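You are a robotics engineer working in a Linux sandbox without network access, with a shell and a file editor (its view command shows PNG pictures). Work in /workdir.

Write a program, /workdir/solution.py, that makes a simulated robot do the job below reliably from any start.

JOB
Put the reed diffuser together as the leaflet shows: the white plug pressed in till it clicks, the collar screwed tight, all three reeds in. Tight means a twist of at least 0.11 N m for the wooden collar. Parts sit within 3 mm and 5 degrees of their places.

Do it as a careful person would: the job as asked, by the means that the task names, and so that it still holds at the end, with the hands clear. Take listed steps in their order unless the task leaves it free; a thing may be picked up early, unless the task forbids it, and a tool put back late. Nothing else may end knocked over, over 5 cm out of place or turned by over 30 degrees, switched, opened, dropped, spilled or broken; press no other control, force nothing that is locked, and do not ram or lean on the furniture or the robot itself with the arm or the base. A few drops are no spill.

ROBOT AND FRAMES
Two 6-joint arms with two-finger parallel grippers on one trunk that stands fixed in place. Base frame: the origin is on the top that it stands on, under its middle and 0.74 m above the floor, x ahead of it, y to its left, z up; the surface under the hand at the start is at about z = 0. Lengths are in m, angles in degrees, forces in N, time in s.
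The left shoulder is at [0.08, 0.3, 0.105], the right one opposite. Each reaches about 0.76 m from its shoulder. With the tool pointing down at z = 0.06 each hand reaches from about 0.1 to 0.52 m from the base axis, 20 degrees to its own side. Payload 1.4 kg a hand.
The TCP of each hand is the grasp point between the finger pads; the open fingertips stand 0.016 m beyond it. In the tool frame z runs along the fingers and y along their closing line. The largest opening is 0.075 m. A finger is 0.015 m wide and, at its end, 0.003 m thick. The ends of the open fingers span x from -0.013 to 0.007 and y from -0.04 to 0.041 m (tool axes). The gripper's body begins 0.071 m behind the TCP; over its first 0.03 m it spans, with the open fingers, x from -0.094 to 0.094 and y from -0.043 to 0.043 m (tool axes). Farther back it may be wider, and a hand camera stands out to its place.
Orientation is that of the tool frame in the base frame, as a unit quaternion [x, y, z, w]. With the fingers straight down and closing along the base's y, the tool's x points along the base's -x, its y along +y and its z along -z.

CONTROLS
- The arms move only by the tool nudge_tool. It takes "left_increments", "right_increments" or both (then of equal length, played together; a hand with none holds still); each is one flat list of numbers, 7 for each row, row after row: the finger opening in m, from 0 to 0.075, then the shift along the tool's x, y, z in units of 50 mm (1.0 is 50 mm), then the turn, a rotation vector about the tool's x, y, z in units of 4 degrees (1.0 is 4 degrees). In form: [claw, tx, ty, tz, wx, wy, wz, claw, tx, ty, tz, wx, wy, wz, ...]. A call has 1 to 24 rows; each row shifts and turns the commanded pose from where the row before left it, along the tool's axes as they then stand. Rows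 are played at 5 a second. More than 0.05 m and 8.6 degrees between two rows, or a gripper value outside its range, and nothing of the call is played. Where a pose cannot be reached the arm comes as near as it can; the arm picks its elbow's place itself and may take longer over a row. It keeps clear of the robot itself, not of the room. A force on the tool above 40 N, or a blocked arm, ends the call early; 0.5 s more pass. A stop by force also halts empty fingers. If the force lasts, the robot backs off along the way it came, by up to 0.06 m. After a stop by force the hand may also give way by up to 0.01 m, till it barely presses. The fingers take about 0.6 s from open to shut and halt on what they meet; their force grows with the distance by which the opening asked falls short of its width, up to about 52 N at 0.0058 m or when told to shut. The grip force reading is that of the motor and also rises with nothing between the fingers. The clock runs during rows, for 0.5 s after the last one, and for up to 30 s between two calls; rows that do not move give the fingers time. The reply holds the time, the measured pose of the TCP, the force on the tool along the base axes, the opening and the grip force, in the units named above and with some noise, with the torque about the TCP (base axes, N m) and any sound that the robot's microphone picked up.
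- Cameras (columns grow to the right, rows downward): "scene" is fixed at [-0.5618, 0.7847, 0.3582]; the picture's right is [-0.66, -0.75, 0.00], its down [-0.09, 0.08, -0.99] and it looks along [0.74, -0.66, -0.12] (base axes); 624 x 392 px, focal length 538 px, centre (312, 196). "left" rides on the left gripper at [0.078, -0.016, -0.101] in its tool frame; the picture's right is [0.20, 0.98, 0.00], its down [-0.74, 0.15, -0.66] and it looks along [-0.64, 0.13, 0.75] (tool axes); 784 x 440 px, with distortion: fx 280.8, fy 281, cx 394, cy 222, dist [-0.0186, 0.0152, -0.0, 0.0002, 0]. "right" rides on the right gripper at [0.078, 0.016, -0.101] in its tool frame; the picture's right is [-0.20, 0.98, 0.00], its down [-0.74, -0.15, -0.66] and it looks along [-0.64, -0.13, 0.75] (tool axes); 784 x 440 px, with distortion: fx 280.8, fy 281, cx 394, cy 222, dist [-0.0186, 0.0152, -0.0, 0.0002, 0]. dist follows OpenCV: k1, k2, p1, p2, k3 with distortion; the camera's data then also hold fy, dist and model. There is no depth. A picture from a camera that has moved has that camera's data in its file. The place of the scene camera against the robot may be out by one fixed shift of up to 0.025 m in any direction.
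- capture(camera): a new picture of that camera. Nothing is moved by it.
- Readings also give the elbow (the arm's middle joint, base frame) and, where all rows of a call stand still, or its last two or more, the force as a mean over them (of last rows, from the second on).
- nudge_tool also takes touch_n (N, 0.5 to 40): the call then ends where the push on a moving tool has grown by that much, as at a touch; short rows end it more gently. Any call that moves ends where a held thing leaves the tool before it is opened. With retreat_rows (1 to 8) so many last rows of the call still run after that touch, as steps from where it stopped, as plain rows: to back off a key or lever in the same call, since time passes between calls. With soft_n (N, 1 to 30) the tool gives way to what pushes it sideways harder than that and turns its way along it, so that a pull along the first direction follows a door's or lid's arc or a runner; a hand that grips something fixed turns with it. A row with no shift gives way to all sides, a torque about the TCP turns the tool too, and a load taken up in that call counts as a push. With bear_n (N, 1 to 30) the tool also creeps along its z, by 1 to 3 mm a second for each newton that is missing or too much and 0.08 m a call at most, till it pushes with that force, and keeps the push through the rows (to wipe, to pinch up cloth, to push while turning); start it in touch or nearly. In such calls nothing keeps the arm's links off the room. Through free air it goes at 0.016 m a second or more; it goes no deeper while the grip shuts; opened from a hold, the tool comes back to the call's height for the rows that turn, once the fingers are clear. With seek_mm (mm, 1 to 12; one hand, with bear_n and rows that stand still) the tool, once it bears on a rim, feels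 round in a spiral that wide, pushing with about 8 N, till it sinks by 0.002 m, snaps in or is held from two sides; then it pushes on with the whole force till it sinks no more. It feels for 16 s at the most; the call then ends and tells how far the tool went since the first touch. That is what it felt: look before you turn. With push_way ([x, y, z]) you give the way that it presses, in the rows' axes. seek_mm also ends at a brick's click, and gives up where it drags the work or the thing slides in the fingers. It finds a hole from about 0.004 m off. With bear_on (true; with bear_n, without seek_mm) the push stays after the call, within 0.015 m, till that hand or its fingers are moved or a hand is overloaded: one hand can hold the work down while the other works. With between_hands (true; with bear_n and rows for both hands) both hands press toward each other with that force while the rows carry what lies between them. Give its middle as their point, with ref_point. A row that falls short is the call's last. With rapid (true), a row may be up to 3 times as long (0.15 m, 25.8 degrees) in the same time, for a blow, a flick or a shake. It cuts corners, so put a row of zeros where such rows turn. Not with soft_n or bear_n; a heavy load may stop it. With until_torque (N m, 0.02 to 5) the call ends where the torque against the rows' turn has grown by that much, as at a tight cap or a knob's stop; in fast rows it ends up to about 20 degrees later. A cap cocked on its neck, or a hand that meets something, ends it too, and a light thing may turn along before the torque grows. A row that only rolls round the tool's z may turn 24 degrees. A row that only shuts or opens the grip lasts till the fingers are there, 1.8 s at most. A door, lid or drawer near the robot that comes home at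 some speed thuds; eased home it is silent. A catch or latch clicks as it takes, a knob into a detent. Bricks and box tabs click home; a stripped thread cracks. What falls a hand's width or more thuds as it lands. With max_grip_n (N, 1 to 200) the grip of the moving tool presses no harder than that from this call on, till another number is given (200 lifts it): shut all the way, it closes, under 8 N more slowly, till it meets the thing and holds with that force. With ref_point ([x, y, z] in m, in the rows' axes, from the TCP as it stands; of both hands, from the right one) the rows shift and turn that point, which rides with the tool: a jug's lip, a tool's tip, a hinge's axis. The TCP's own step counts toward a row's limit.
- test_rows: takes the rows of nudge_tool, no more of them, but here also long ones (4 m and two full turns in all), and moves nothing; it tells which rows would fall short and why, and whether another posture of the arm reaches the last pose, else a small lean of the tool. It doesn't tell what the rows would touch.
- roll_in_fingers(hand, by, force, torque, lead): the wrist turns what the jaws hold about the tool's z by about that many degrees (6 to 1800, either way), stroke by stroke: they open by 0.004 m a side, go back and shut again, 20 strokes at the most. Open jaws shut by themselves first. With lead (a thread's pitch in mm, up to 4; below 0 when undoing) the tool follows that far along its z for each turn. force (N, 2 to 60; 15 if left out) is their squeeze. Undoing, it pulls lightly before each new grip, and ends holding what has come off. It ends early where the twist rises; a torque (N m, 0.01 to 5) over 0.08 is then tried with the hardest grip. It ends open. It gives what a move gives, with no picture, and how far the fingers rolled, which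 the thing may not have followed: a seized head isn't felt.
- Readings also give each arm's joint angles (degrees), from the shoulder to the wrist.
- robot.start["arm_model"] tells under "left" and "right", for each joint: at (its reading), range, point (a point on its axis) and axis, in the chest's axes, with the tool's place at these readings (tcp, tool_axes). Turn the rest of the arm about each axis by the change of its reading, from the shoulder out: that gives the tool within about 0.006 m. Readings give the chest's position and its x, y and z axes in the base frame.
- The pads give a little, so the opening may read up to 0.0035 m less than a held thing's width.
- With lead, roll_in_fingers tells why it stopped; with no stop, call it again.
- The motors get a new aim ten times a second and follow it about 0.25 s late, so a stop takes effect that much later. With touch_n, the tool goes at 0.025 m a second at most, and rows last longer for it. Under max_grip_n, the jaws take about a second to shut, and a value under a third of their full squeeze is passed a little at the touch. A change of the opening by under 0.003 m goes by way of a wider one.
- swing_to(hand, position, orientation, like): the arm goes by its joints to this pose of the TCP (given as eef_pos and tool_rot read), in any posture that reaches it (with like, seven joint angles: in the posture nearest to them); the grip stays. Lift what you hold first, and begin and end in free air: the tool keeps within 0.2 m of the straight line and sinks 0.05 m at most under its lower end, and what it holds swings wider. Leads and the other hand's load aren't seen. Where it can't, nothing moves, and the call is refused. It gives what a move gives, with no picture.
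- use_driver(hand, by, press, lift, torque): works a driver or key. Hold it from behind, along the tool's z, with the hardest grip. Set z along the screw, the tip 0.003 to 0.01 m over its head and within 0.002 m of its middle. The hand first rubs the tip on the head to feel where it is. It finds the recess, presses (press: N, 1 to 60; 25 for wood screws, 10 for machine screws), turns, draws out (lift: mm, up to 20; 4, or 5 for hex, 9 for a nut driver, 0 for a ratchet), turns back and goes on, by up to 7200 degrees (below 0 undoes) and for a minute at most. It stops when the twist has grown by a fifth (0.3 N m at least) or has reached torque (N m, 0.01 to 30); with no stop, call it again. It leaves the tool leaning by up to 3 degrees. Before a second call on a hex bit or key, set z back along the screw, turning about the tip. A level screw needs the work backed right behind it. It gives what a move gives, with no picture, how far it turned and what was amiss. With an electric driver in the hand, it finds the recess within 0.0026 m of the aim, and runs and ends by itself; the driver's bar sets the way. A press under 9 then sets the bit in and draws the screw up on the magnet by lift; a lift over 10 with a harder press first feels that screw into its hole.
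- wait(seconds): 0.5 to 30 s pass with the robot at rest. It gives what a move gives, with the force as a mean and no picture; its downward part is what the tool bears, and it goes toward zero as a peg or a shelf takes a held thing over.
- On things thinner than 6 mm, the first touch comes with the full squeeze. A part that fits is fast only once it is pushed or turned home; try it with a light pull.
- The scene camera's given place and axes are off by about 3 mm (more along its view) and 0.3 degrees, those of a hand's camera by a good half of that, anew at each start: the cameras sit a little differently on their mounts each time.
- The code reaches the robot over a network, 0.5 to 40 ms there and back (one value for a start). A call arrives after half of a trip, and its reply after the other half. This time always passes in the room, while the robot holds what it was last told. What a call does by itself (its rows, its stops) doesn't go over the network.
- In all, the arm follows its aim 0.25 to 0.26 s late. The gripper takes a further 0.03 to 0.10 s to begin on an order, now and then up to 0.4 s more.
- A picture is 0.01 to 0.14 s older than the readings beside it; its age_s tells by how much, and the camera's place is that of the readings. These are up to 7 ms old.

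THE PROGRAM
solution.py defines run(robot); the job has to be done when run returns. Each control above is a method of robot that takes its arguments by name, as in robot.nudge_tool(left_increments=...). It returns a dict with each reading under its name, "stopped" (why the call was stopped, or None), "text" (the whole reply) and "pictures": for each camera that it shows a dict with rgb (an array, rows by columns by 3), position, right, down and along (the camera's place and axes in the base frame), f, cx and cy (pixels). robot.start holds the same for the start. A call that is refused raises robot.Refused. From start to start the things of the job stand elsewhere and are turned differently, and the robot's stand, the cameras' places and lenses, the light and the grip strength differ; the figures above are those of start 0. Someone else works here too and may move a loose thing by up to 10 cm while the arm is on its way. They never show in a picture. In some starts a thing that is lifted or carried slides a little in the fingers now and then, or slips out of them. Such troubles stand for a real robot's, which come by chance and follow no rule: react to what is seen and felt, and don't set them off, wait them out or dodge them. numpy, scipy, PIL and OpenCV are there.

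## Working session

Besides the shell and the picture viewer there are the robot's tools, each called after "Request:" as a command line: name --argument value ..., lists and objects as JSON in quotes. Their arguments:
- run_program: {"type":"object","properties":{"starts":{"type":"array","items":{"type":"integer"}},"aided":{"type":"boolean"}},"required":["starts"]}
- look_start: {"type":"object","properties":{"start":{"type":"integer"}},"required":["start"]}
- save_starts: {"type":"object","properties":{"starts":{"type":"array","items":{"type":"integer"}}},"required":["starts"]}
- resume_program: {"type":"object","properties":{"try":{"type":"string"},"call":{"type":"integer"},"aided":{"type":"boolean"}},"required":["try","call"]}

Start 0 reads:
t: 0.0
left_eef_pos: [0.3987, 0.2978, 0.1228]
left_tool_rot: [-0.002, 1.0, -0.002, 0.002]
left_contact_force: [0.1, -0.6, -0.3]
left_moment: [-0.01, -0.01, 0.0]
left_gripper_width: 0.075
left_grip_force: 0.0
left_joint angles: [0.2, 24.7, 0.0, 74.9, 80.2, 89.8, 0.4]
left_elbow: [0.1888, 0.2998, 0.3445]
right_eef_pos: [0.3889, -0.2196, 0.1308]
right_tool_rot: [-0.001, 1.0, 0.001, 0.001]
right_contact_force: [-0.2, 0.6, 0.0]
right_moment: [-0.02, 0.0, 0.02]
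right_gripper_width: 0.075
right_grip_force: 0.0
right_joint angles: [12.1, 24.6, 0.0, 73.2, 82.0, 89.9, 12.0]
right_elbow: [0.1868, -0.2736, 0.3457]
chest position: [0.0001, 0.0, 0.105]
chest axes: [[1.0, 0.0, 0.0], [0.0, 1.0, 0.0], [0.0, 0.0, 1.0]]
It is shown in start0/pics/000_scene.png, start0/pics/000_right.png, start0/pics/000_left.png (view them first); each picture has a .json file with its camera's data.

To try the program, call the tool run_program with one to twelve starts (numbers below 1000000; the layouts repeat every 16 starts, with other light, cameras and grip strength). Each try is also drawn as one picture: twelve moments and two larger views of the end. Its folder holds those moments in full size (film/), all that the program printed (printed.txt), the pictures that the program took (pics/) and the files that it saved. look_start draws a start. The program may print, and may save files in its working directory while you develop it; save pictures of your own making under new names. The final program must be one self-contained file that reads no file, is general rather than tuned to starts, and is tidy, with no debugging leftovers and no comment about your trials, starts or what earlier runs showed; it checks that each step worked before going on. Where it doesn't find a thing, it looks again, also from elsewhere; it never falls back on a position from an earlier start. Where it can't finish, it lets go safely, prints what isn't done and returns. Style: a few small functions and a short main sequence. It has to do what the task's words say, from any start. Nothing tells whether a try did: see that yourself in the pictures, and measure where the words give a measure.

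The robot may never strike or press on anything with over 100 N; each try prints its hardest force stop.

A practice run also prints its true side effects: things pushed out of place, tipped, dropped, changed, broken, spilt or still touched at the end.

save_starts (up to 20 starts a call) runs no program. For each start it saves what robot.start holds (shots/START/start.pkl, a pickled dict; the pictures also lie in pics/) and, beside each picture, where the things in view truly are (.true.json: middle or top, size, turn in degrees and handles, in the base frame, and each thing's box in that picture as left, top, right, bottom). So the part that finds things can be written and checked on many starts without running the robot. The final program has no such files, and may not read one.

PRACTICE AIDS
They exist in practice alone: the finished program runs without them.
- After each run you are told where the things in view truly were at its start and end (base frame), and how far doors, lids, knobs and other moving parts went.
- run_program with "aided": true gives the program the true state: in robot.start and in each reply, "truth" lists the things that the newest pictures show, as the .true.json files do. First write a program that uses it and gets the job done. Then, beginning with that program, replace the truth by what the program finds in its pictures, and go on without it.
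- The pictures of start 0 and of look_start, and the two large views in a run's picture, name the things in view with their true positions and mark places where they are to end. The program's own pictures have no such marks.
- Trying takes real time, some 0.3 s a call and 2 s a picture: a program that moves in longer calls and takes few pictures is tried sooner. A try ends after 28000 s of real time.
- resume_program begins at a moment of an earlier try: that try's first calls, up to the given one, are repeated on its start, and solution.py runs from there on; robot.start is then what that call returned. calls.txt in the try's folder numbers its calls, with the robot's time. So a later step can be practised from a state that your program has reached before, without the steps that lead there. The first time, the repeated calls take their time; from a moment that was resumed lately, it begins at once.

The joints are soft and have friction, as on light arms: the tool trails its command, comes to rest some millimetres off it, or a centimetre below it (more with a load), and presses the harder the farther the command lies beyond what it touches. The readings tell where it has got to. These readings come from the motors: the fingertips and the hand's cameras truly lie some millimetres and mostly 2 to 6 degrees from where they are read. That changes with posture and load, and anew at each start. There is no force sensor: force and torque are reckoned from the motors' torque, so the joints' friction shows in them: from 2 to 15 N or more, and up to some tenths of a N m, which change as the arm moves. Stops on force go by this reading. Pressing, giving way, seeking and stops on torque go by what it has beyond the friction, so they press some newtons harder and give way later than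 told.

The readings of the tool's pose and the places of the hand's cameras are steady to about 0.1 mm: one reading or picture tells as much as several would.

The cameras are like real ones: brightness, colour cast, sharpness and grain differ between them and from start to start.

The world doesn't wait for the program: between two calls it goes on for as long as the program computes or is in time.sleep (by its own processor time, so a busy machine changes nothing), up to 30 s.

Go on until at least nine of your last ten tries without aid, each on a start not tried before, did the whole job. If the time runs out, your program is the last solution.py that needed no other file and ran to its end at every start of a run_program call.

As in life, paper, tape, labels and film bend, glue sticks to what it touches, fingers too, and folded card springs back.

```bash
cd /workdir; ls -laR . | head -50; cat start0/pics/*.json; nproc; python3 -V; python3 -c "import cv2, scipy, numpy; print(cv2.__version__, scipy.__version__, numpy.__version__)"
```

```text
.:
total 16
drwxr-xr-x  4 agent agent 4096 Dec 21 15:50 .
drwxr-xr-x 22 root  root  4096 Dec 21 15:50 ..
drwxr-xr-x  2 agent agent 4096 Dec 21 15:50 pics
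drwxr-xr-x  3 agent agent 4096 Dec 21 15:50 start0

./pics:
total 8
drwxr-xr-x 2 agent agent 4096 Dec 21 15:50 .
drwxr-xr-x 4 agent agent 4096 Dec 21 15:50 ..

./start0:
total 12
drwxr-xr-x 3 agent agent 4096 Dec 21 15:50 .
drwxr-xr-x 4 agent agent 4096 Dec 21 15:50 ..
drwxr-xr-x 2 agent agent 4096 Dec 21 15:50 pics

./start0/pics:
total 1176
drwxr-xr-x 2 agent agent   4096 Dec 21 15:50 .
drwxr-xr-x 3 agent agent   4096 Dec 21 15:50 ..
-rw-r--r-- 1 agent agent    273 Jan  1  1970 000_left.json
-rw-r--r-- 1 agent agent 386231 Jan  1  1970 000_left.png
-rw-r--r-- 1 agent agent    274 Jan  1  1970 000_right.json
-rw-r--r-- 1 agent agent 424255 Jan  1  1970 000_right.png
-rw-r--r-- 1 agent agent    197 Jan  1  1970 000_scene.json
-rw-r--r-- 1 agent agent 366282 Jan  1  1970 000_scene.png
{"position": [0.3211, 0.282, 0.2241], "right": [-0.2061, 0.9785, -0.0043], "down": [0.7359, 0.1579, 0.6584], "along": [0.645, 0.1326, -0.7526], "f": 280.8, "cx": 394.0, "cy": 222.0, "fy": 281.0, "dist": [-0.0186, 0.0152, -0.0, 0.0002, 0], "model": "radial", "age_s": 0.051}{"position": [0.3113, -0.2039, 0.233], "right": [0.2011, 0.9796, 0.0021], "down": [0.7372, -0.1528, 0.6581], "along": [0.6449, -0.1309, -0.753], "f": 280.8, "cx": 394.0, "cy": 222.0, "fy": 281.0, "dist": [-0.0186, 0.0152, -0.0, 0.0002, 0], "model": "radial", "age_s": 0.047}{"position": [-0.5618, 0.7847, 0.3582], "right": [-0.663, -0.7486, 0.0], "down": [-0.09, 0.0797, -0.9928], "along": [0.7432, -0.6582, -0.1202], "f": 538.5, "cx": 312.0, "cy": 196.0, "age_s": 0.037}2
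Python 3.13.15
4.12.0 1.16.1 2.3.5
```

View /workdir/start0/pics/000_scene.png

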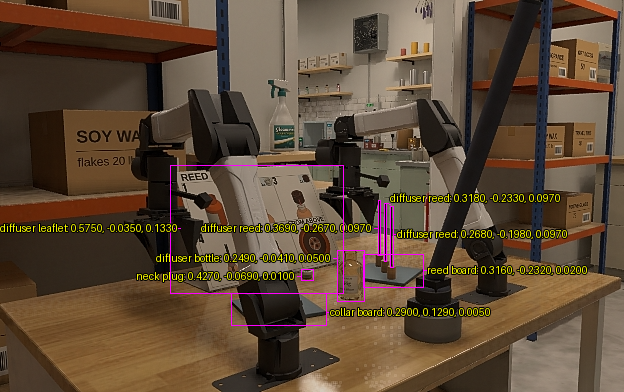

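View /workdir/start0/pics/000_right.png

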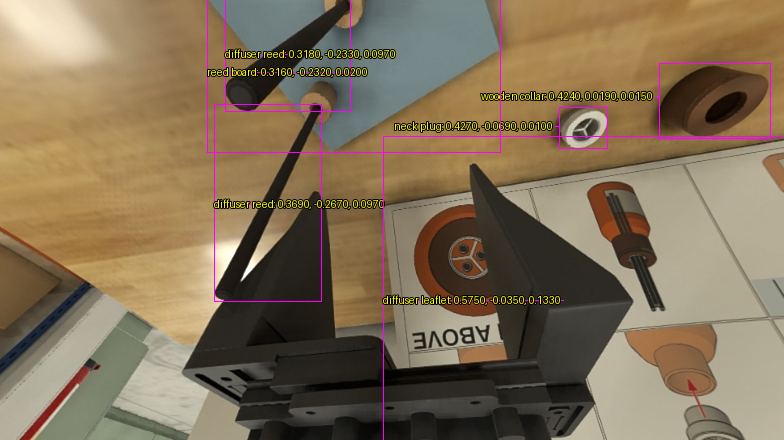

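View /workdir/start0/pics/000_left.png

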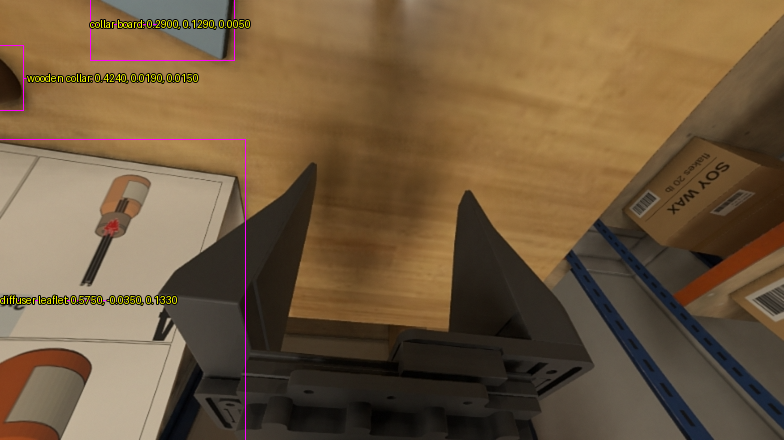

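Request:
save_starts --starts '[0,1,2,3,4,5,6,7,8,9,10,11,12,13,14,15]'

```text
shots/0: start.pkl, pics/000_scene.true.json, pics/000_right.true.json, pics/000_left.true.json
shots/1: start.pkl, pics/000_scene.true.json, pics/000_right.true.json, pics/000_left.true.json
shots/2: start.pkl, pics/000_scene.true.json, pics/000_right.true.json, pics/000_left.true.json
shots/3: start.pkl, pics/000_scene.true.json, pics/000_right.true.json, pics/000_left.true.json
shots/4: start.pkl, pics/000_scene.true.json, pics/000_right.true.json, pics/000_left.true.json
shots/5: start.pkl, pics/000_scene.true.json, pics/000_right.true.json, pics/000_left.true.json
shots/6: start.pkl, pics/000_scene.true.json, pics/000_right.true.json, pics/000_left.true.json
shots/7: start.pkl, pics/000_scene.true.json, pics/000_right.true.json, pics/000_left.true.json
shots/8: start.pkl, pics/000_scene.true.json, pics/000_right.true.json, pics/000_left.true.json
shots/9: start.pkl, pics/000_scene.true.json, pics/000_right.true.json, pics/000_left.true.json
shots/10: start.pkl, pics/000_scene.true.json, pics/000_right.true.json, pics/000_left.true.json
shots/11: start.pkl, pics/000_scene.true.json, pics/000_right.true.json, pics/000_left.true.json
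shots/12: start.pkl, pics/000_scene.true.json, pics/000_right.true.json, pics/000_left.true.json
shots/13: start.pkl, pics/000_scene.true.json, pics/000_right.true.json, pics/000_left.true.json
shots/14: start.pkl, pics/000_scene.true.json, pics/000_right.true.json, pics/000_left.true.json
shots/15: start.pkl, pics/000_scene.true.json, pics/000_right.true.json, pics/000_left.true.json
```

```bash
cd /workdir; ls -R shots/0; for f in shots/0/pics/*.true.json; do echo $f; cat $f; echo; done; python3 -c "
import pickle
d=pickle.load(open('shots/0/start.pkl','rb'))
for k,v in d.items():
    if k=='pictures':
        for c,p in v.items(): print(c,{a:(b if a!='rgb' else b.shape) for a,b in p.items()})
    else: print(k,':',v)
"
```

```text
shots/0:
pics
start.pkl

shots/0/pics:
000_left.json
000_left.png
000_left.true.json
000_right.json
000_right.png
000_right.true.json
000_scene.json
000_scene.png
000_scene.true.json
shots/0/pics/000_left.true.json
{"time_s": 0.0, "things": [{"name": "diffuser bottle", "centre": [0.249, -0.041, 0.05], "size": [0.058, 0.058, 0.1], "yaw": -148.0, "tilt": 0, "foot_top_z": [0.0, 0.1]}, {"name": "diffuser reed", "centre": [0.268, -0.198, 0.097], "size": [0.005, 0.005, 0.175], "yaw": -70.0, "tilt": 1, "foot_top_z": [0.009, 0.184]}, {"name": "diffuser reed", "centre": [0.318, -0.233, 0.097], "size": [0.005, 0.005, 0.175], "yaw": -70.0, "tilt": 1, "foot_top_z": [0.009, 0.184]}, {"name": "diffuser reed", "centre": [0.369, -0.267, 0.097], "size": [0.005, 0.005, 0.175], "yaw": -70.0, "tilt": 1, "foot_top_z": [0.009, 0.184]}, {"name": "neck plug", "centre": [0.427, -0.069, 0.01], "size": [0.03, 0.03, 0.02], "yaw": 149.0, "tilt": 0, "foot_top_z": [0.0, 0.02]}, {"name": "wooden collar", "centre": [0.424, 0.019, 0.015], "size": [0.043, 0.043, 0.029], "yaw":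 163.0, "tilt": 0, "foot_top_z": [0.0, 0.029], "box": [-18, 45, 23, 110]}, {"name": "reed board", "centre": [0.316, -0.232, 0.02], "size": [0.15, 0.15, 0.039], "yaw": -70.0, "tilt": 0, "foot_top_z": [0.0, 0.039]}, {"name": "collar board", "centre": [0.29, 0.129, 0.005], "size": [0.15, 0.15, 0.009], "yaw": -106.0, "tilt": 0, "foot_top_z": [0.0, 0.009], "box": [90, -6, 234, 60]}, {"name": "diffuser leaflet", "centre": [0.575, -0.035, 0.133], "size": [0.42, 0.193, 0.265], "yaw": -90.0, "tilt": 0, "foot_top_z": [0.0, 0.265], "box": [-24, 139, 245, 459]}]}
shots/0/pics/000_right.true.json
{"time_s": 0.0, "things": [{"name": "diffuser bottle", "centre": [0.249, -0.041, 0.05], "size": [0.058, 0.058, 0.1], "yaw": -148.0, "tilt": 0, "foot_top_z": [0.0, 0.1]}, {"name": "diffuser reed", "centre": [0.268, -0.198, 0.097], "size": [0.005, 0.005, 0.175], "yaw": -70.0, "tilt": 1, "foot_top_z": [0.009, 0.184]}, {"name": "diffuser reed", "centre": [0.318, -0.233, 0.097], "size": [0.005, 0.005, 0.175], "yaw": -70.0, "tilt": 1, "foot_top_z": [0.009, 0.184], "box": [225, -2, 350, 111]}, {"name": "diffuser reed", "centre": [0.369, -0.267, 0.097], "size": [0.005, 0.005, 0.175], "yaw": -70.0, "tilt": 1, "foot_top_z": [0.009, 0.184], "box": [214, 104, 321, 301]}, {"name": "neck plug", "centre": [0.427, -0.069, 0.01], "size": [0.03, 0.03, 0.02], "yaw": 149.0, "tilt": 0, "foot_top_z": [0.0, 0.02], "box": [559, 107, 607, 148]}, {"name": "wooden collar", "centre": [0.424, 0.019, 0.015], "size": [0.043, 0.043, 0.029], "yaw": 163.0, "tilt": 0, "foot_top_z": [0.0, 0.029], "box": [659, 63, 770, 138]}, {"name": "reed board", "centre": [0.316, -0.232, 0.02], "size": [0.15, 0.15, 0.039], "yaw": -70.0, "tilt": 0, "foot_top_z": [0.0, 0.039], "box": [207, -2, 500, 152]}, {"name": "collar board", "centre": [0.29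, 0.129, 0.005], "size": [0.15, 0.15, 0.009], "yaw": -106.0, "tilt": 0, "foot_top_z": [0.0, 0.009]}, {"name": "diffuser leaflet", "centre": [0.575, -0.035, 0.133], "size": [0.42, 0.193, 0.265], "yaw": -90.0, "tilt": 0, "foot_top_z": [0.0, 0.265], "box": [383, 136, 813, 459]}]}
shots/0/pics/000_scene.true.json
{"time_s": 0.0, "things": [{"name": "diffuser bottle", "centre": [0.249, -0.041, 0.05], "size": [0.058, 0.058, 0.1], "yaw": -148.0, "tilt": 0, "foot_top_z": [0.0, 0.1], "box": [337, 250, 364, 301]}, {"name": "diffuser reed", "centre": [0.268, -0.198, 0.097], "size": [0.005, 0.005, 0.175], "yaw": -70.0, "tilt": 1, "foot_top_z": [0.009, 0.184], "box": [390, 206, 393, 267]}, {"name": "diffuser reed", "centre": [0.318, -0.233, 0.097], "size": [0.005, 0.005, 0.175], "yaw": -70.0, "tilt": 1, "foot_top_z": [0.009, 0.184], "box": [384, 203, 386, 261]}, {"name": "diffuser reed", "centre": [0.369, -0.267, 0.097], "size": [0.005, 0.005, 0.175], "yaw": -70.0, "tilt": 1, "foot_top_z": [0.009, 0.184], "box": [378, 200, 380, 255]}, {"name": "neck plug", "centre": [0.427, -0.069, 0.01], "size": [0.03, 0.03, 0.02], "yaw": 149.0, "tilt": 0, "foot_top_z": [0.0, 0.02], "box": [301, 269, 313, 280]}, {"name": "wooden collar", "centre": [0.424, 0.019, 0.015], "size": [0.043, 0.043, 0.029], "yaw": 163.0, "tilt": 0, "foot_top_z": [0.0, 0.029]}, {"name": "reed board", "centre": [0.316, -0.232, 0.02], "size": [0.15, 0.15, 0.039], "yaw": -70.0, "tilt": 0, "foot_top_z": [0.0, 0.039], "box": [363, 254, 423, 287]}, {"name": "collar board", "centre": [0.29, 0.129, 0.005], "size": [0.15, 0.15, 0.009], "yaw": -106.0, "tilt": 0, "foot_top_z": [0.0, 0.009], "box": [231, 293, 326, 325]}, {"name": "diffuser leaflet", "centre": [0.575, -0.035, 0.133], "size": [0.42, 0.193, 0.265], "yaw": -90.0, "tilt": 0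, "foot_top_z": [0.0, 0.265], "box": [170, 165, 343, 293]}]}
stopped : None
text : t: 0.0
left_eef_pos: [0.3987, 0.2978, 0.1228]
left_tool_rot: [-0.002, 1.0, -0.002, 0.002]
left_contact_force: [0.1, -0.6, -0.3]
left_moment: [-0.01, -0.01, 0.0]
left_gripper_width: 0.075
left_grip_force: 0.0
left_joint angles: [0.2, 24.7, 0.0, 74.9, 80.2, 89.8, 0.4]
left_elbow: [0.1888, 0.2998, 0.3445]
right_eef_pos: [0.3889, -0.2196, 0.1308]
right_tool_rot: [-0.001, 1.0, 0.001, 0.001]
right_contact_force: [-0.2, 0.6, 0.0]
right_moment: [-0.02, 0.0, 0.02]
right_gripper_width: 0.075
right_grip_force: 0.0
right_joint angles: [12.1, 24.6, 0.0, 73.2, 82.0, 89.9, 12.0]
right_elbow: [0.1868, -0.2736, 0.3457]
chest position: [0.0001, 0.0, 0.105]
chest axes: [[1.0, 0.0, 0.0], [0.0, 1.0, 0.0], [0.0, 0.0, 1.0]]
t : 0.0
left_eef_pos : [0.3987, 0.2978, 0.1228]
left_tool_rot : [-0.002, 1.0, -0.002, 0.002]
left_contact_force : [0.1, -0.6, -0.3]
left_moment : [-0.01, -0.01, 0.0]
left_gripper_width : 0.075
left_grip_force : 0.0
left_joint angles : [0.2, 24.7, 0.0, 74.9, 80.2, 89.8, 0.4]
left_elbow : [0.1888, 0.2998, 0.3445]
right_eef_pos : [0.3889, -0.2196, 0.1308]
right_tool_rot : [-0.001, 1.0, 0.001, 0.001]
right_contact_force : [-0.2, 0.6, 0.0]
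right_moment : [-0.02, 0.0, 0.02]
right_gripper_width : 0.075
right_grip_force : 0.0
right_joint angles : [12.1, 24.6, 0.0, 73.2, 82.0, 89.9, 12.0]
right_elbow : [0.1868, -0.2736, 0.3457]
chest position : [0.0001, 0.0, 0.105]
chest axes : [[1.0, 0.0, 0.0], [0.0, 1.0, 0.0], [0.0, 0.0, 1.0]]
scene {'position': array([-0.5618,  0.7847,  0.3582]), 'right': array([-0.663 , -0.7486,  0.    ]), 'down': array([-0.09  ,  0.0797, -0.9928]), 'along': array([ 0.7432, -0.6582, -0.1202]), 'f': 538.5, 'cx': 312.0, 'cy': 196.0, 'age_s': 0.037, 'rgb': (392, 624, 3)}
right {'position': array([ 0.3113, -0.2039,  0.233 ]), 'right': array([0.2011, 0.9796, 0.0021]), 'down': array([ 0.7372, -0.1528,  0.6581]), 'along': array([ 0.6449, -0.1309, -0.753 ]), 'f': 280.8, 'cx': 394.0, 'cy': 222.0, 'fy': 281.0, 'dist': array([-0.0186,  0.0152, -0.    ,  0.0002,  0.    ]), 'model': 'radial', 'age_s': 0.047, 'rgb': (440, 784, 3)}
left {'position': array([0.3211, 0.282 , 0.2241]), 'right': array([-0.2061,  0.9785, -0.0043]), 'down': array([0.7359, 0.1579, 0.6584]), 'along': array([ 0.645 ,  0.1326, -0.7526]), 'f': 280.8, 'cx': 394.0, 'cy': 222.0, 'fy': 281.0, 'dist': array([-0.0186,  0.0152, -0.    ,  0.0002,  0.    ]), 'model': 'radial', 'age_s': 0.051, 'rgb': (440, 784, 3)}
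arm_model : {'left': {'at': [0.22, 24.7, 0.0, 74.89, 80.2, 89.84, 0.38], 'range': [[-148.0, 173.0], [-88.0, 118.0], [0.0, 0.0], [2.0, 175.0], [-88.0, 88.0], [2.0, 178.0], [-118.0, 118.0]], 'point': [[0.06, 0.3, -0.0409], [0.08, 0.2999, 0.0], [0.08, 0.2999, 0.0], [0.1903, 0.2995, 0.2399], [0.4419, 0.2985, 0.2582], [0.4816, 0.2984, 0.1844], [0.4423, 0.2984, 0.1489]], 'axis': [[0.0, 0.0, -1.0], [0.0039, 1.0, 0.0], [0.0, 0.0, 0.0], [0.0039, 1.0, 0.0], [0.0039, 1.0, 0.0], [1.0, -0.0039, 0.0037], [-0.0037, 0.0028, 1.0]], 'slides': [False, False, False, False, False, False, False], 'tcp': [0.3988, 0.2979, 0.0178], 'tool_axes': [[-1.0, -0.0028, -0.0037], [-0.0028, 1.0, -0.0028], [0.0037, -0.0028, -1.0]]}, 'right': {'at': [12.13, 24.6, 0.0, 73.21, 82.01, 89.9, 12.05], 'range': [[-148.0, 173.0], [-88.0, 118.0], [0.0, 0.0], [2.0, 175.0], [-88.0, 88.0], [2.0, 178.0], [-118.0, 118.0]], 'point': [[0.06, -0.3, -0.0409], [0.0795, -0.2958, 0.0], [0.0795, -0.2958, 0.0], [0.187, -0.2727, 0.2401], [0.4323, -0.2199, 0.2662], [0.4711, -0.2116, 0.1923], [0.4326, -0.2198, 0.1569]], 'axis': [[0.0, 0.0, 1.0], [-0.2102, 0.9777, 0.0], [0.0, 0.0, 0.0], [-0.2102, 0.9777, 0.0], [-0.2102, 0.9777, 0.0], [-0.9777, -0.2102, -0.003], [0.0026, 0.0024, -1.0]], 'slides': [False, False, False, False, False, False, False], 'tcp': [0.3889, -0.2196, 0.0258], 'tool_axes': [[-1.0, -0.0015, -0.0026], [-0.0015, 1.0, 0.0024], [0.0026, 0.0024, -1.0]]}}
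```

```bash
cd /workdir; python3 -c "
import json,pickle
for s in range(16):
    d=json.load(open(f'shots/{s}/pics/000_scene.true.json'))
    st=pickle.load(open(f'shots/{s}/start.pkl','rb'))
    print('start',s, st['left_eef_pos'], st['right_eef_pos'], st['scene']['position'] if 'scene' in st else st['pictures']['scene']['position'], st['chest position'], [k for k in st if k in ('pictures','scene')])
    for t in d['things']:
        print('   ',t['name'],t['centre'],t['size'],t['yaw'],t['tilt'],t['foot_top_z'])
"
```

```text
start 0 [0.3987, 0.2978, 0.1228] [0.3889, -0.2196, 0.1308] [-0.5618  0.7847  0.3582] [0.0001, 0.0, 0.105] ['pictures']
    diffuser bottle [0.249, -0.041, 0.05] [0.058, 0.058, 0.1] -148.0 0 [0.0, 0.1]
    diffuser reed [0.268, -0.198, 0.097] [0.005, 0.005, 0.175] -70.0 1 [0.009, 0.184]
    diffuser reed [0.318, -0.233, 0.097] [0.005, 0.005, 0.175] -70.0 1 [0.009, 0.184]
    diffuser reed [0.369, -0.267, 0.097] [0.005, 0.005, 0.175] -70.0 1 [0.009, 0.184]
    neck plug [0.427, -0.069, 0.01] [0.03, 0.03, 0.02] 149.0 0 [0.0, 0.02]
    wooden collar [0.424, 0.019, 0.015] [0.043, 0.043, 0.029] 163.0 0 [0.0, 0.029]
    reed board [0.316, -0.232, 0.02] [0.15, 0.15, 0.039] -70.0 0 [0.0, 0.039]
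    collar board [0.29, 0.129, 0.005] [0.15, 0.15, 0.009] -106.0 0 [0.0, 0.009]
    diffuser leaflet [0.575, -0.035, 0.133] [0.42, 0.193, 0.265] -90.0 0 [0.0, 0.265]
start 1 [0.3979, 0.2977, 0.1313] [0.3981, -0.2978, 0.1309] [-0.469   0.7962  0.6247] [-0.0, -0.0001, 0.1049] ['pictures']
    diffuser bottle [0.268, 0.018, 0.05] [0.058, 0.058, 0.1] -146.0 0 [0.0, 0.1]
    diffuser reed [0.203, -0.099, 0.097] [0.005, 0.005, 0.175] -73.0 1 [0.009, 0.184]
    diffuser reed [0.251, -0.136, 0.097] [0.005, 0.005, 0.175] -73.0 1 [0.009, 0.184]
    diffuser reed [0.299, -0.174, 0.097] [0.005, 0.005, 0.175] -73.0 1 [0.009, 0.184]
    neck plug [0.372, 0.279, 0.01] [0.03, 0.03, 0.02] -115.0 0 [0.0, 0.02]
    wooden collar [0.349, 0.102, 0.02] [0.043, 0.043, 0.029] -75.0 16 [-0.003, 0.042]
    collar board [0.265, 0.17, 0.005] [0.15, 0.15, 0.009] -90.0 0 [0.0, 0.009]
    reed board [0.249, -0.136, 0.02] [0.15, 0.15, 0.039] -73.0 0 [0.0, 0.039]
    diffuser leaflet [0.554, -0.021, 0.133] [0.42, 0.193, 0.265] -86.0 0 [0.0, 0.265]
start 2 [0.399, 0.298, 0.1239] [0.3973, -0.2977, 0.1316] [-1.079  -1.361   0.9881] [0.0001, 0.0001, 0.105] ['pictures']
    diffuser bottle [0.206, -0.022, 0.05] [0.058, 0.058, 0.1] -145.0 0 [0.0, 0.1]
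    diffuser reed [0.352, -0.221, 0.097] [0.005, 0.005, 0.175] -90.0 1 [0.009, 0.184]
    wooden collar [0.266, 0.302, 0.015] [0.043, 0.043, 0.029] 145.0 0 [0.0, 0.029]
    collar board [0.315, 0.17, 0.005] [0.15, 0.15, 0.009] -90.0 0 [0.0, 0.009]
    reed board [0.315, -0.17, 0.02] [0.15, 0.15, 0.039] -90.0 0 [0.0, 0.039]
    diffuser leaflet [0.604, 0.079, 0.133] [0.42, 0.193, 0.265] -93.0 0 [0.0, 0.265]
start 3 [0.397, 0.2977, 0.1323] [0.3983, -0.298, 0.1309] [ 0.0798 -0.2068  0.9811] [0.0001, 0.0, 0.105] ['pictures']
    diffuser bottle [0.419, 0.123, 0.05] [0.058, 0.058, 0.1] -155.0 0 [0.0, 0.1]
    diffuser reed [0.269, -0.048, 0.097] [0.005, 0.005, 0.175] -73.0 1 [0.009, 0.184]
    diffuser reed [0.317, -0.086, 0.097] [0.005, 0.005, 0.175] -73.0 1 [0.009, 0.184]
    diffuser reed [0.365, -0.123, 0.097] [0.005, 0.005, 0.175] -73.0 1 [0.009, 0.184]
    neck plug [0.188, 0.145, 0.01] [0.03, 0.03, 0.02] 49.0 0 [0.0, 0.02]
    wooden collar [0.401, 0.349, 0.024] [0.043, 0.043, 0.029] 95.0 0 [0.009, 0.038]
    collar board [0.337, 0.287, 0.005] [0.15, 0.15, 0.009] -86.0 0 [0.0, 0.009]
    reed board [0.315, -0.085, 0.02] [0.15, 0.15, 0.039] -73.0 0 [0.0, 0.039]
    diffuser leaflet [0.593, 0.108, 0.133] [0.42, 0.193, 0.265] -91.0 0 [0.0, 0.265]
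start 4 [0.3996, 0.298, 0.1193] [0.3969, -0.2971, 0.1316] [-0.4324 -0.8689  0.616 ] [-0.0, -0.0001, 0.1051] ['pictures']
    diffuser bottle [0.324, 0.061, 0.05] [0.058, 0.058, 0.1] -100.0 0 [0.0, 0.1]
    diffuser reed [0.18, -0.07, 0.097] [0.005, 0.005, 0.175] -92.0 1 [0.009, 0.184]
    diffuser reed [0.213, -0.121, 0.097] [0.005, 0.005, 0.175] -92.0 1 [0.009, 0.184]
    neck plug [0.245, 0.353, 0.01] [0.03, 0.03, 0.02] -160.0 0 [0.0, 0.02]
    wooden collar [0.186, 0.246, 0.024] [0.043, 0.043, 0.029] 45.0 0 [0.009, 0.038]
    collar board [0.212, 0.241, 0.005] [0.15, 0.15, 0.009] -81.0 0 [0.0, 0.009]
    diffuser leaflet [0.509, 0.041, 0.133] [0.42, 0.193, 0.265] -92.0 0 [0.0, 0.265]
    reed board [0.211, -0.12, 0.02] [0.15, 0.15, 0.039] -92.0 0 [0.0, 0.039]
    box leaflet [0.749, -0.22, 0.013] [0.42, 0.193, 0.265] -90.0 0 [-0.12, 0.145]
start 5 [0.3966, 0.2978, 0.1316] [0.3981, -0.2981, 0.1309] [-0.5697  1.1018  0.7617] [-0.0001, 0.0001, 0.1049] ['pictures']
    diffuser bottle [0.359, -0.012, 0.05] [0.058, 0.058, 0.1] 10.0 0 [0.0, 0.1]
    diffuser reed [0.269, -0.106, 0.097] [0.005, 0.005, 0.175] -82.0 1 [0.009, 0.184]
    diffuser reed [0.311, -0.15, 0.097] [0.005, 0.005, 0.175] -82.0 1 [0.009, 0.184]
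    diffuser reed [0.353, -0.195, 0.097] [0.005, 0.005, 0.175] -82.0 1 [0.009, 0.184]
    neck plug [0.423, 0.066, 0.01] [0.03, 0.03, 0.02] -9.0 0 [0.0, 0.02]
    wooden collar [0.297, 0.189, 0.024] [0.043, 0.043, 0.029] 98.0 0 [0.009, 0.038]
    collar board [0.305, 0.198, 0.005] [0.15, 0.15, 0.009] -67.0 0 [0.0, 0.009]
    reed board [0.309, -0.15, 0.02] [0.15, 0.15, 0.039] -82.0 0 [0.0, 0.039]
    diffuser leaflet [0.595, -0.017, 0.133] [0.42, 0.193, 0.265] -88.0 0 [0.0, 0.265]
start 6 [0.399, 0.2972, 0.1216] [0.397, -0.2981, 0.1315] [ 0.0275 -0.1819  0.9053] [-0.0001, 0.0, 0.105] ['pictures']
    diffuser bottle [0.389, 0.092, 0.05] [0.058, 0.058, 0.1] 82.0 0 [0.0, 0.1]
    diffuser reed [0.253, -0.061, 0.097] [0.005, 0.005, 0.175] -76.0 1 [0.009, 0.184]
    diffuser reed [0.3, -0.101, 0.097] [0.005, 0.005, 0.175] -76.0 1 [0.009, 0.184]
    diffuser reed [0.346, -0.141, 0.097] [0.005, 0.005, 0.175] -76.0 1 [0.009, 0.184]
    neck plug [0.404, 0.17, 0.01] [0.03, 0.03, 0.02] -158.0 0 [0.0, 0.02]
    wooden collar [0.378, 0.275, 0.02] [0.043, 0.043, 0.029] 32.0 18 [-0.003, 0.044]
    collar board [0.287, 0.255, 0.005] [0.15, 0.15, 0.009] -100.0 0 [0.0, 0.009]
    diffuser leaflet [0.579, 0.128, 0.133] [0.42, 0.193, 0.265] -80.0 0 [0.0, 0.265]
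    reed board [0.297, -0.1, 0.02] [0.15, 0.15, 0.039] -76.0 0 [0.0, 0.039]
start 7 [0.3973, 0.2976, 0.1383] [0.397, -0.2981, 0.1298] [-0.1828  0.6815  0.4246] [0.0, -0.0001, 0.105] ['pictures']
    diffuser bottle [0.316, -0.093, 0.05] [0.058, 0.058, 0.1] 109.0 0 [0.0, 0.1]
    diffuser reed [0.227, -0.221, 0.097] [0.005, 0.005, 0.175] -91.0 3 [0.009, 0.184]
    diffuser reed [0.267, -0.271, 0.097] [0.005, 0.005, 0.175] -90.0 2 [0.009, 0.184]
    diffuser reed [0.303, -0.321, 0.097] [0.005, 0.005, 0.175] -90.0 2 [0.009, 0.184]
    neck plug [0.154, -0.204, 0.01] [0.03, 0.03, 0.02] 74.0 0 [0.0, 0.02]
    wooden collar [0.22, 0.052, 0.024] [0.043, 0.043, 0.029] 157.0 0 [0.009, 0.038]
    reed board [0.265, -0.27, 0.02] [0.15, 0.15, 0.039] -90.0 0 [0.0, 0.039]
    collar board [0.274, 0.094, 0.005] [0.15, 0.15, 0.009] -78.0 0 [0.0, 0.009]
    diffuser leaflet [0.525, -0.029, 0.133] [0.42, 0.193, 0.265] -96.0 0 [0.0, 0.265]
start 8 [0.3995, 0.2975, 0.1105] [0.3984, -0.2981, 0.1305] [-0.4196  0.6066  0.5086] [0.0002, -0.0001, 0.1049] ['pictures']
    diffuser bottle [0.088, -0.058, 0.05] [0.058, 0.058, 0.1] 168.0 0 [0.0, 0.1]
    diffuser reed [0.182, -0.171, 0.097] [0.005, 0.005, 0.175] -90.0 2 [0.009, 0.184]
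    diffuser reed [0.217, -0.221, 0.097] [0.005, 0.005, 0.175] -90.0 2 [0.009, 0.184]
    diffuser reed [0.252, -0.271, 0.097] [0.005, 0.005, 0.175] -90.0 2 [0.009, 0.184]
    neck plug [0.038, 0.109, 0.01] [0.03, 0.03, 0.02] 60.0 0 [0.0, 0.02]
    wooden collar [0.339, 0.025, 0.015] [0.043, 0.043, 0.029] 64.0 0 [0.0, 0.029]
    reed board [0.215, -0.22, 0.02] [0.15, 0.15, 0.039] -90.0 0 [0.0, 0.039]
    diffuser leaflet [0.504, -0.076, 0.133] [0.42, 0.193, 0.265] -87.0 0 [0.0, 0.265]
    collar board [0.217, 0.148, 0.005] [0.15, 0.15, 0.009] -91.0 0 [0.0, 0.009]
start 9 [0.3982, 0.2981, 0.135] [0.3974, -0.298, 0.1318] [ 0.1183 -0.7287  0.4628] [-0.0002, -0.0, 0.105] ['pictures']
    diffuser bottle [0.199, 0.036, 0.05] [0.058, 0.058, 0.1] 112.0 0 [0.0, 0.1]
    diffuser reed [0.285, -0.108, 0.097] [0.005, 0.005, 0.175] -91.0 1 [0.009, 0.184]
    diffuser reed [0.318, -0.159, 0.097] [0.005, 0.005, 0.175] -91.0 1 [0.009, 0.184]
    diffuser reed [0.352, -0.21, 0.097] [0.005, 0.005, 0.175] -91.0 1 [0.009, 0.184]
    neck plug [0.319, 0.079, 0.01] [0.03, 0.03, 0.02] 81.0 0 [0.0, 0.02]
    wooden collar [0.403, 0.006, 0.015] [0.043, 0.043, 0.029] 14.0 0 [0.0, 0.029]
    collar board [0.297, 0.192, 0.005] [0.15, 0.15, 0.009] -89.0 0 [0.0, 0.009]
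    reed board [0.317, -0.158, 0.02] [0.15, 0.15, 0.039] -91.0 0 [0.0, 0.039]
    diffuser leaflet [0.581, 0.024, 0.133] [0.42, 0.193, 0.265] -90.0 0 [0.0, 0.265]
start 10 [0.3988, 0.2976, 0.1212] [0.3984, -0.2986, 0.1308] [-0.9327 -0.9617  0.4489] [0.0, -0.0, 0.105] ['pictures']
    diffuser bottle [0.264, -0.05, 0.05] [0.058, 0.058, 0.1] -82.0 0 [0.0, 0.1]
    diffuser reed [0.232, -0.171, 0.097] [0.005, 0.005, 0.175] -90.0 2 [0.009, 0.184]
    diffuser reed [0.302, -0.271, 0.097] [0.005, 0.005, 0.175] -90.0 2 [0.009, 0.184]
    neck plug [0.258, 0.124, 0.019] [0.03, 0.03, 0.02] 5.0 0 [0.009, 0.029]
    wooden collar [0.231, 0.196, 0.02] [0.043, 0.043, 0.029] 41.0 16 [-0.002, 0.042]
    reed board [0.265, -0.22, 0.02] [0.15, 0.15, 0.039] -90.0 0 [0.0, 0.039]
    collar board [0.243, 0.106, 0.005] [0.15, 0.15, 0.009] -81.0 0 [0.0, 0.009]
    diffuser leaflet [0.539, -0.035, 0.133] [0.42, 0.193, 0.265] -95.0 0 [0.0, 0.265]
    wick dish [0.21, -0.205, -0.161] [0.11, 0.11, 0.179] -90.0 0 [-0.25, -0.071]
start 11 [0.3962, 0.2976, 0.1317] [0.398, -0.2979, 0.1309] [-0.1823  0.6792  0.4921] [-0.0, 0.0001, 0.1048] ['pictures']
    diffuser bottle [0.294, 0.037, 0.05] [0.058, 0.058, 0.1] 49.0 0 [0.0, 0.1]
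    diffuser reed [0.169, -0.121, 0.097] [0.005, 0.005, 0.175] -80.0 1 [0.009, 0.184]
    diffuser reed [0.212, -0.165, 0.097] [0.005, 0.005, 0.175] -80.0 1 [0.009, 0.184]
    diffuser reed [0.255, -0.208, 0.097] [0.005, 0.005, 0.175] -80.0 1 [0.009, 0.184]
    neck plug [0.235, 0.307, 0.01] [0.03, 0.03, 0.02] 128.0 0 [0.0, 0.02]
    wooden collar [0.103, 0.116, 0.015] [0.043, 0.043, 0.029] -158.0 0 [0.0, 0.029]
    collar board [0.215, 0.17, 0.005] [0.15, 0.15, 0.009] -90.0 0 [0.0, 0.009]
    reed board [0.21, -0.164, 0.02] [0.15, 0.15, 0.039] -80.0 0 [0.0, 0.039]
    diffuser leaflet [0.501, 0.017, 0.133] [0.42, 0.193, 0.265] -90.0 0 [0.0, 0.265]
start 12 [0.3986, 0.2976, 0.1334] [0.3989, -0.2978, 0.1309] [-0.2051  0.7295  0.3189] [-0.0, -0.0, 0.1049] ['pictures']
    diffuser bottle [0.131, 0.152, 0.05] [0.058, 0.058, 0.1] 165.0 0 [0.0, 0.1]
    diffuser reed [0.235, -0.064, 0.097] [0.005, 0.005, 0.175] -91.0 1 [0.009, 0.184]
    diffuser reed [0.269, -0.114, 0.097] [0.005, 0.005, 0.175] -91.0 1 [0.009, 0.184]
    diffuser reed [0.303, -0.165, 0.097] [0.005, 0.005, 0.175] -91.0 1 [0.009, 0.184]
    neck plug [0.14, 0.003, 0.01] [0.03, 0.03, 0.02] -38.0 0 [0.0, 0.02]
    wooden collar [0.389, 0.116, 0.015] [0.043, 0.043, 0.029] 90.0 0 [0.0, 0.029]
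    collar board [0.281, 0.249, 0.005] [0.15, 0.15, 0.009] -70.0 0 [0.0, 0.009]
    reed board [0.267, -0.113, 0.02] [0.15, 0.15, 0.039] -91.0 0 [0.0, 0.039]
    diffuser leaflet [0.561, 0.084, 0.133] [0.42, 0.193, 0.265] -90.0 0 [0.0, 0.265]
start 13 [0.3972, 0.2978, 0.1317] [0.3985, -0.2992, 0.1307] [ 0.0419 -0.7492  0.4392] [0.0, 0.0001, 0.105] ['pictures']
    diffuser bottle [0.186, -0.191, 0.05] [0.058, 0.058, 0.1] 147.0 0 [0.0, 0.1]
    diffuser reed [0.282, -0.217, 0.097] [0.005, 0.005, 0.175] -90.0 3 [0.009, 0.184]
    diffuser reed [0.317, -0.271, 0.097] [0.005, 0.005, 0.175] -90.0 2 [0.009, 0.184]
    diffuser reed [0.35, -0.321, 0.097] [0.005, 0.005, 0.175] -90.0 1 [0.009, 0.184]
    neck plug [0.307, 0.043, 0.019] [0.03, 0.03, 0.02] 93.0 0 [0.009, 0.029]
    reed board [0.315, -0.27, 0.02] [0.15, 0.15, 0.039] -90.0 0 [0.0, 0.039]
    collar board [0.312, 0.043, 0.005] [0.15, 0.15, 0.009] -86.0 0 [0.0, 0.009]
    diffuser leaflet [0.587, -0.041, 0.133] [0.42, 0.193, 0.265] -93.0 0 [0.0, 0.265]
start 14 [0.398, 0.2977, 0.1314] [0.3987, -0.2973, 0.1307] [-0.2934 -1.4817  0.4229] [0.0001, 0.0001, 0.1052] ['pictures']
    diffuser bottle [0.129, 0.047, 0.05] [0.058, 0.058, 0.1] 103.0 0 [0.0, 0.1]
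    diffuser reed [0.232, -0.121, 0.097] [0.005, 0.005, 0.175] -90.0 2 [0.009, 0.184]
    diffuser reed [0.267, -0.171, 0.097] [0.005, 0.005, 0.175] -90.0 2 [0.009, 0.184]
    diffuser reed [0.303, -0.219, 0.097] [0.005, 0.005, 0.175] -90.0 3 [0.009, 0.184]
    wooden collar [0.342, 0.24, 0.019] [0.043, 0.043, 0.029] 170.0 14 [-0.002, 0.04]
    reed board [0.265, -0.17, 0.02] [0.15, 0.15, 0.039] -90.0 0 [0.0, 0.039]
    collar board [0.256, 0.156, 0.005] [0.15, 0.15, 0.009] -90.0 0 [0.0, 0.009]
    diffuser leaflet [0.526, 0.013, 0.133] [0.42, 0.193, 0.265] -87.0 0 [0.0, 0.265]
    sample candle [0.206, -0.395, -0.161] [0.11, 0.119, 0.179] -90.0 0 [-0.25, -0.071]
    box leaflet [0.799, -0.27, 0.013] [0.42, 0.193, 0.265] -90.0 0 [-0.12, 0.145]
start 15 [0.3994, 0.2977, 0.1166] [0.3981, -0.298, 0.1308] [-0.2075  1.0338  0.4837] [-0.0001, -0.0002, 0.105] ['pictures']
    diffuser bottle [0.24, -0.319, 0.05] [0.058, 0.058, 0.1] 65.0 0 [0.0, 0.1]
    diffuser reed [0.232, -0.109, 0.097] [0.005, 0.005, 0.175] -90.0 1 [0.009, 0.184]
    diffuser reed [0.267, -0.159, 0.097] [0.005, 0.005, 0.175] -90.0 1 [0.009, 0.184]
    diffuser reed [0.302, -0.209, 0.097] [0.005, 0.005, 0.175] -90.0 1 [0.009, 0.184]
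    neck plug [0.366, 0.045, 0.01] [0.03, 0.03, 0.02] -162.0 0 [0.0, 0.02]
    wooden collar [0.242, 0.214, 0.024] [0.043, 0.043, 0.029] 170.0 0 [0.009, 0.038]
    collar board [0.251, 0.193, 0.005] [0.15, 0.15, 0.009] -108.0 0 [0.0, 0.009]
    reed board [0.265, -0.158, 0.02] [0.15, 0.15, 0.039] -90.0 0 [0.0, 0.039]
    diffuser leaflet [0.525, 0.014, 0.133] [0.42, 0.193, 0.265] -86.0 0 [0.0, 0.265]
```

```bash
cd /workdir; python3 -c "
from PIL import Image
for k in range(4):
    W=Image.new('RGB',(784*2+624,440*4))
    for i in range(4):
        s=k*4+i
        W.paste(Image.open(f'shots/{s}/pics/000_left.png'),(0,440*i))
        W.paste(Image.open(f'shots/{s}/pics/000_right.png'),(784,440*i))
        W.paste(Image.open(f'shots/{s}/pics/000_scene.png'),(784*2,440*i))
    W.save(f'/tmp/sheet{k}.png')
"
```

```text
(no output)
```

View /tmp/sheet0.png

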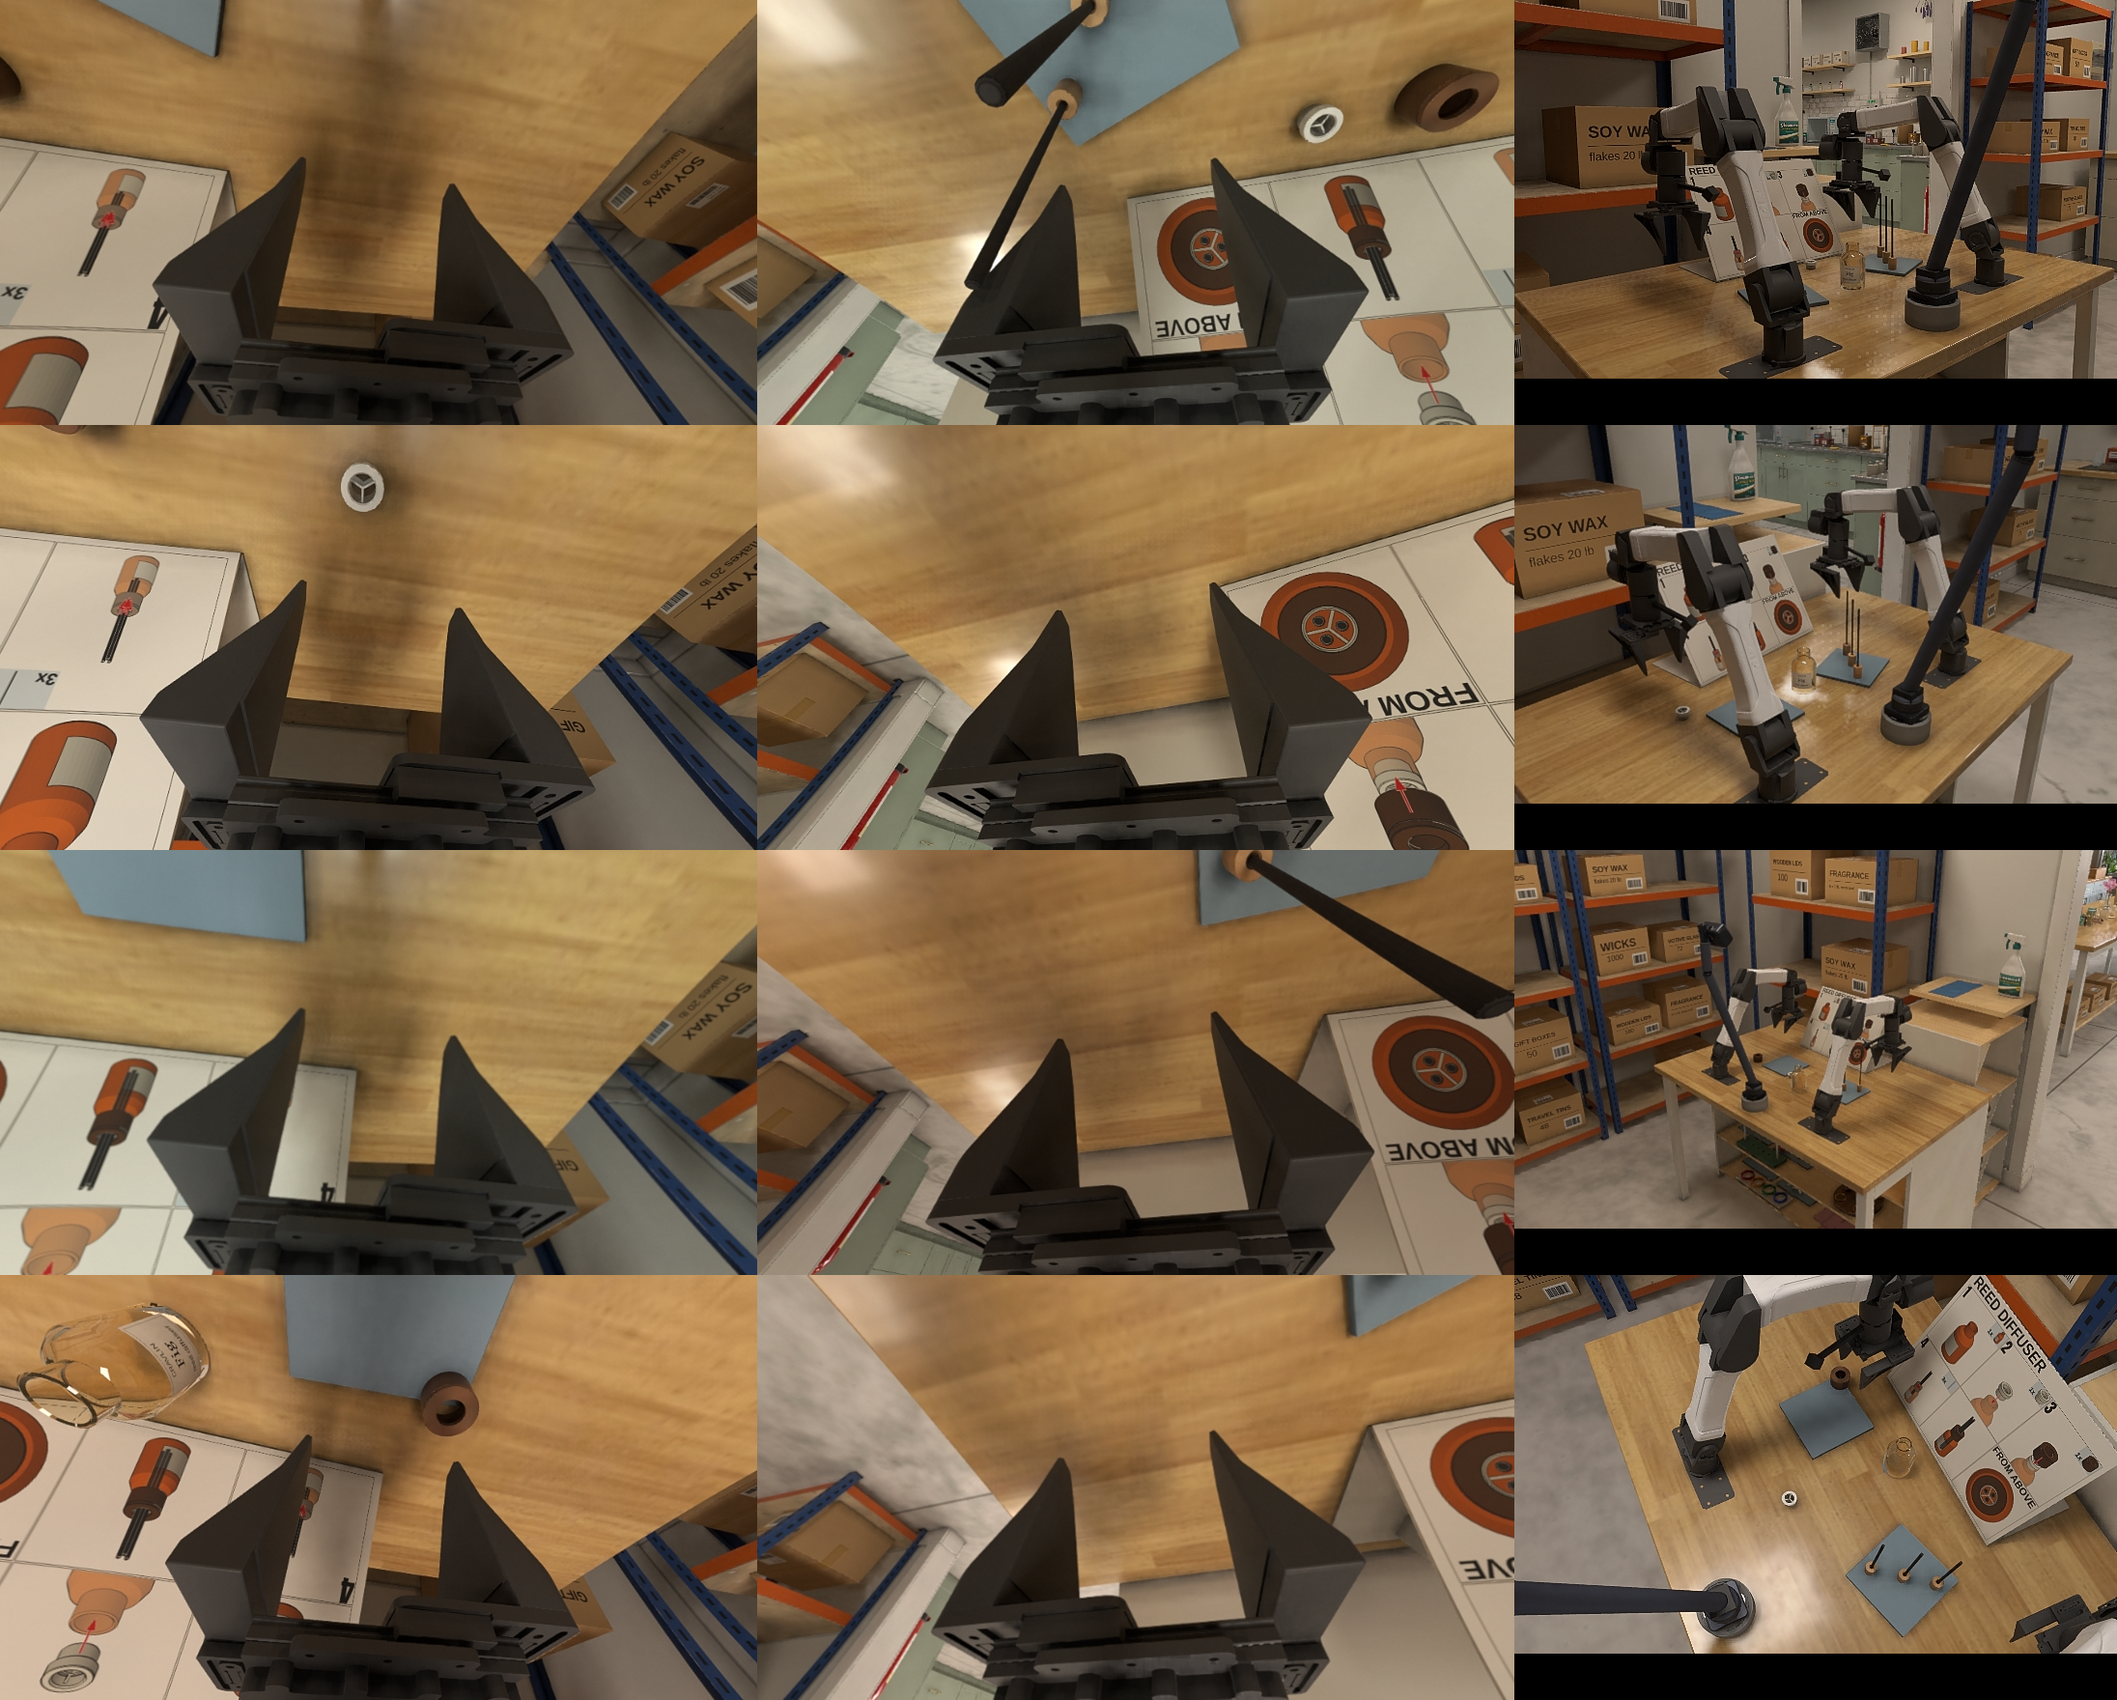

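```bash
cd /workdir; python3 -c "
from PIL import Image
W=Image.new('RGB',(624*3,392*4))
for i in range(12):
    W.paste(Image.open(f'shots/{i+4}/pics/000_scene.png'),(624*(i%3),392*(i//3)))
W.save('/tmp/scenes.png')
"
```

```text
(no output)
```

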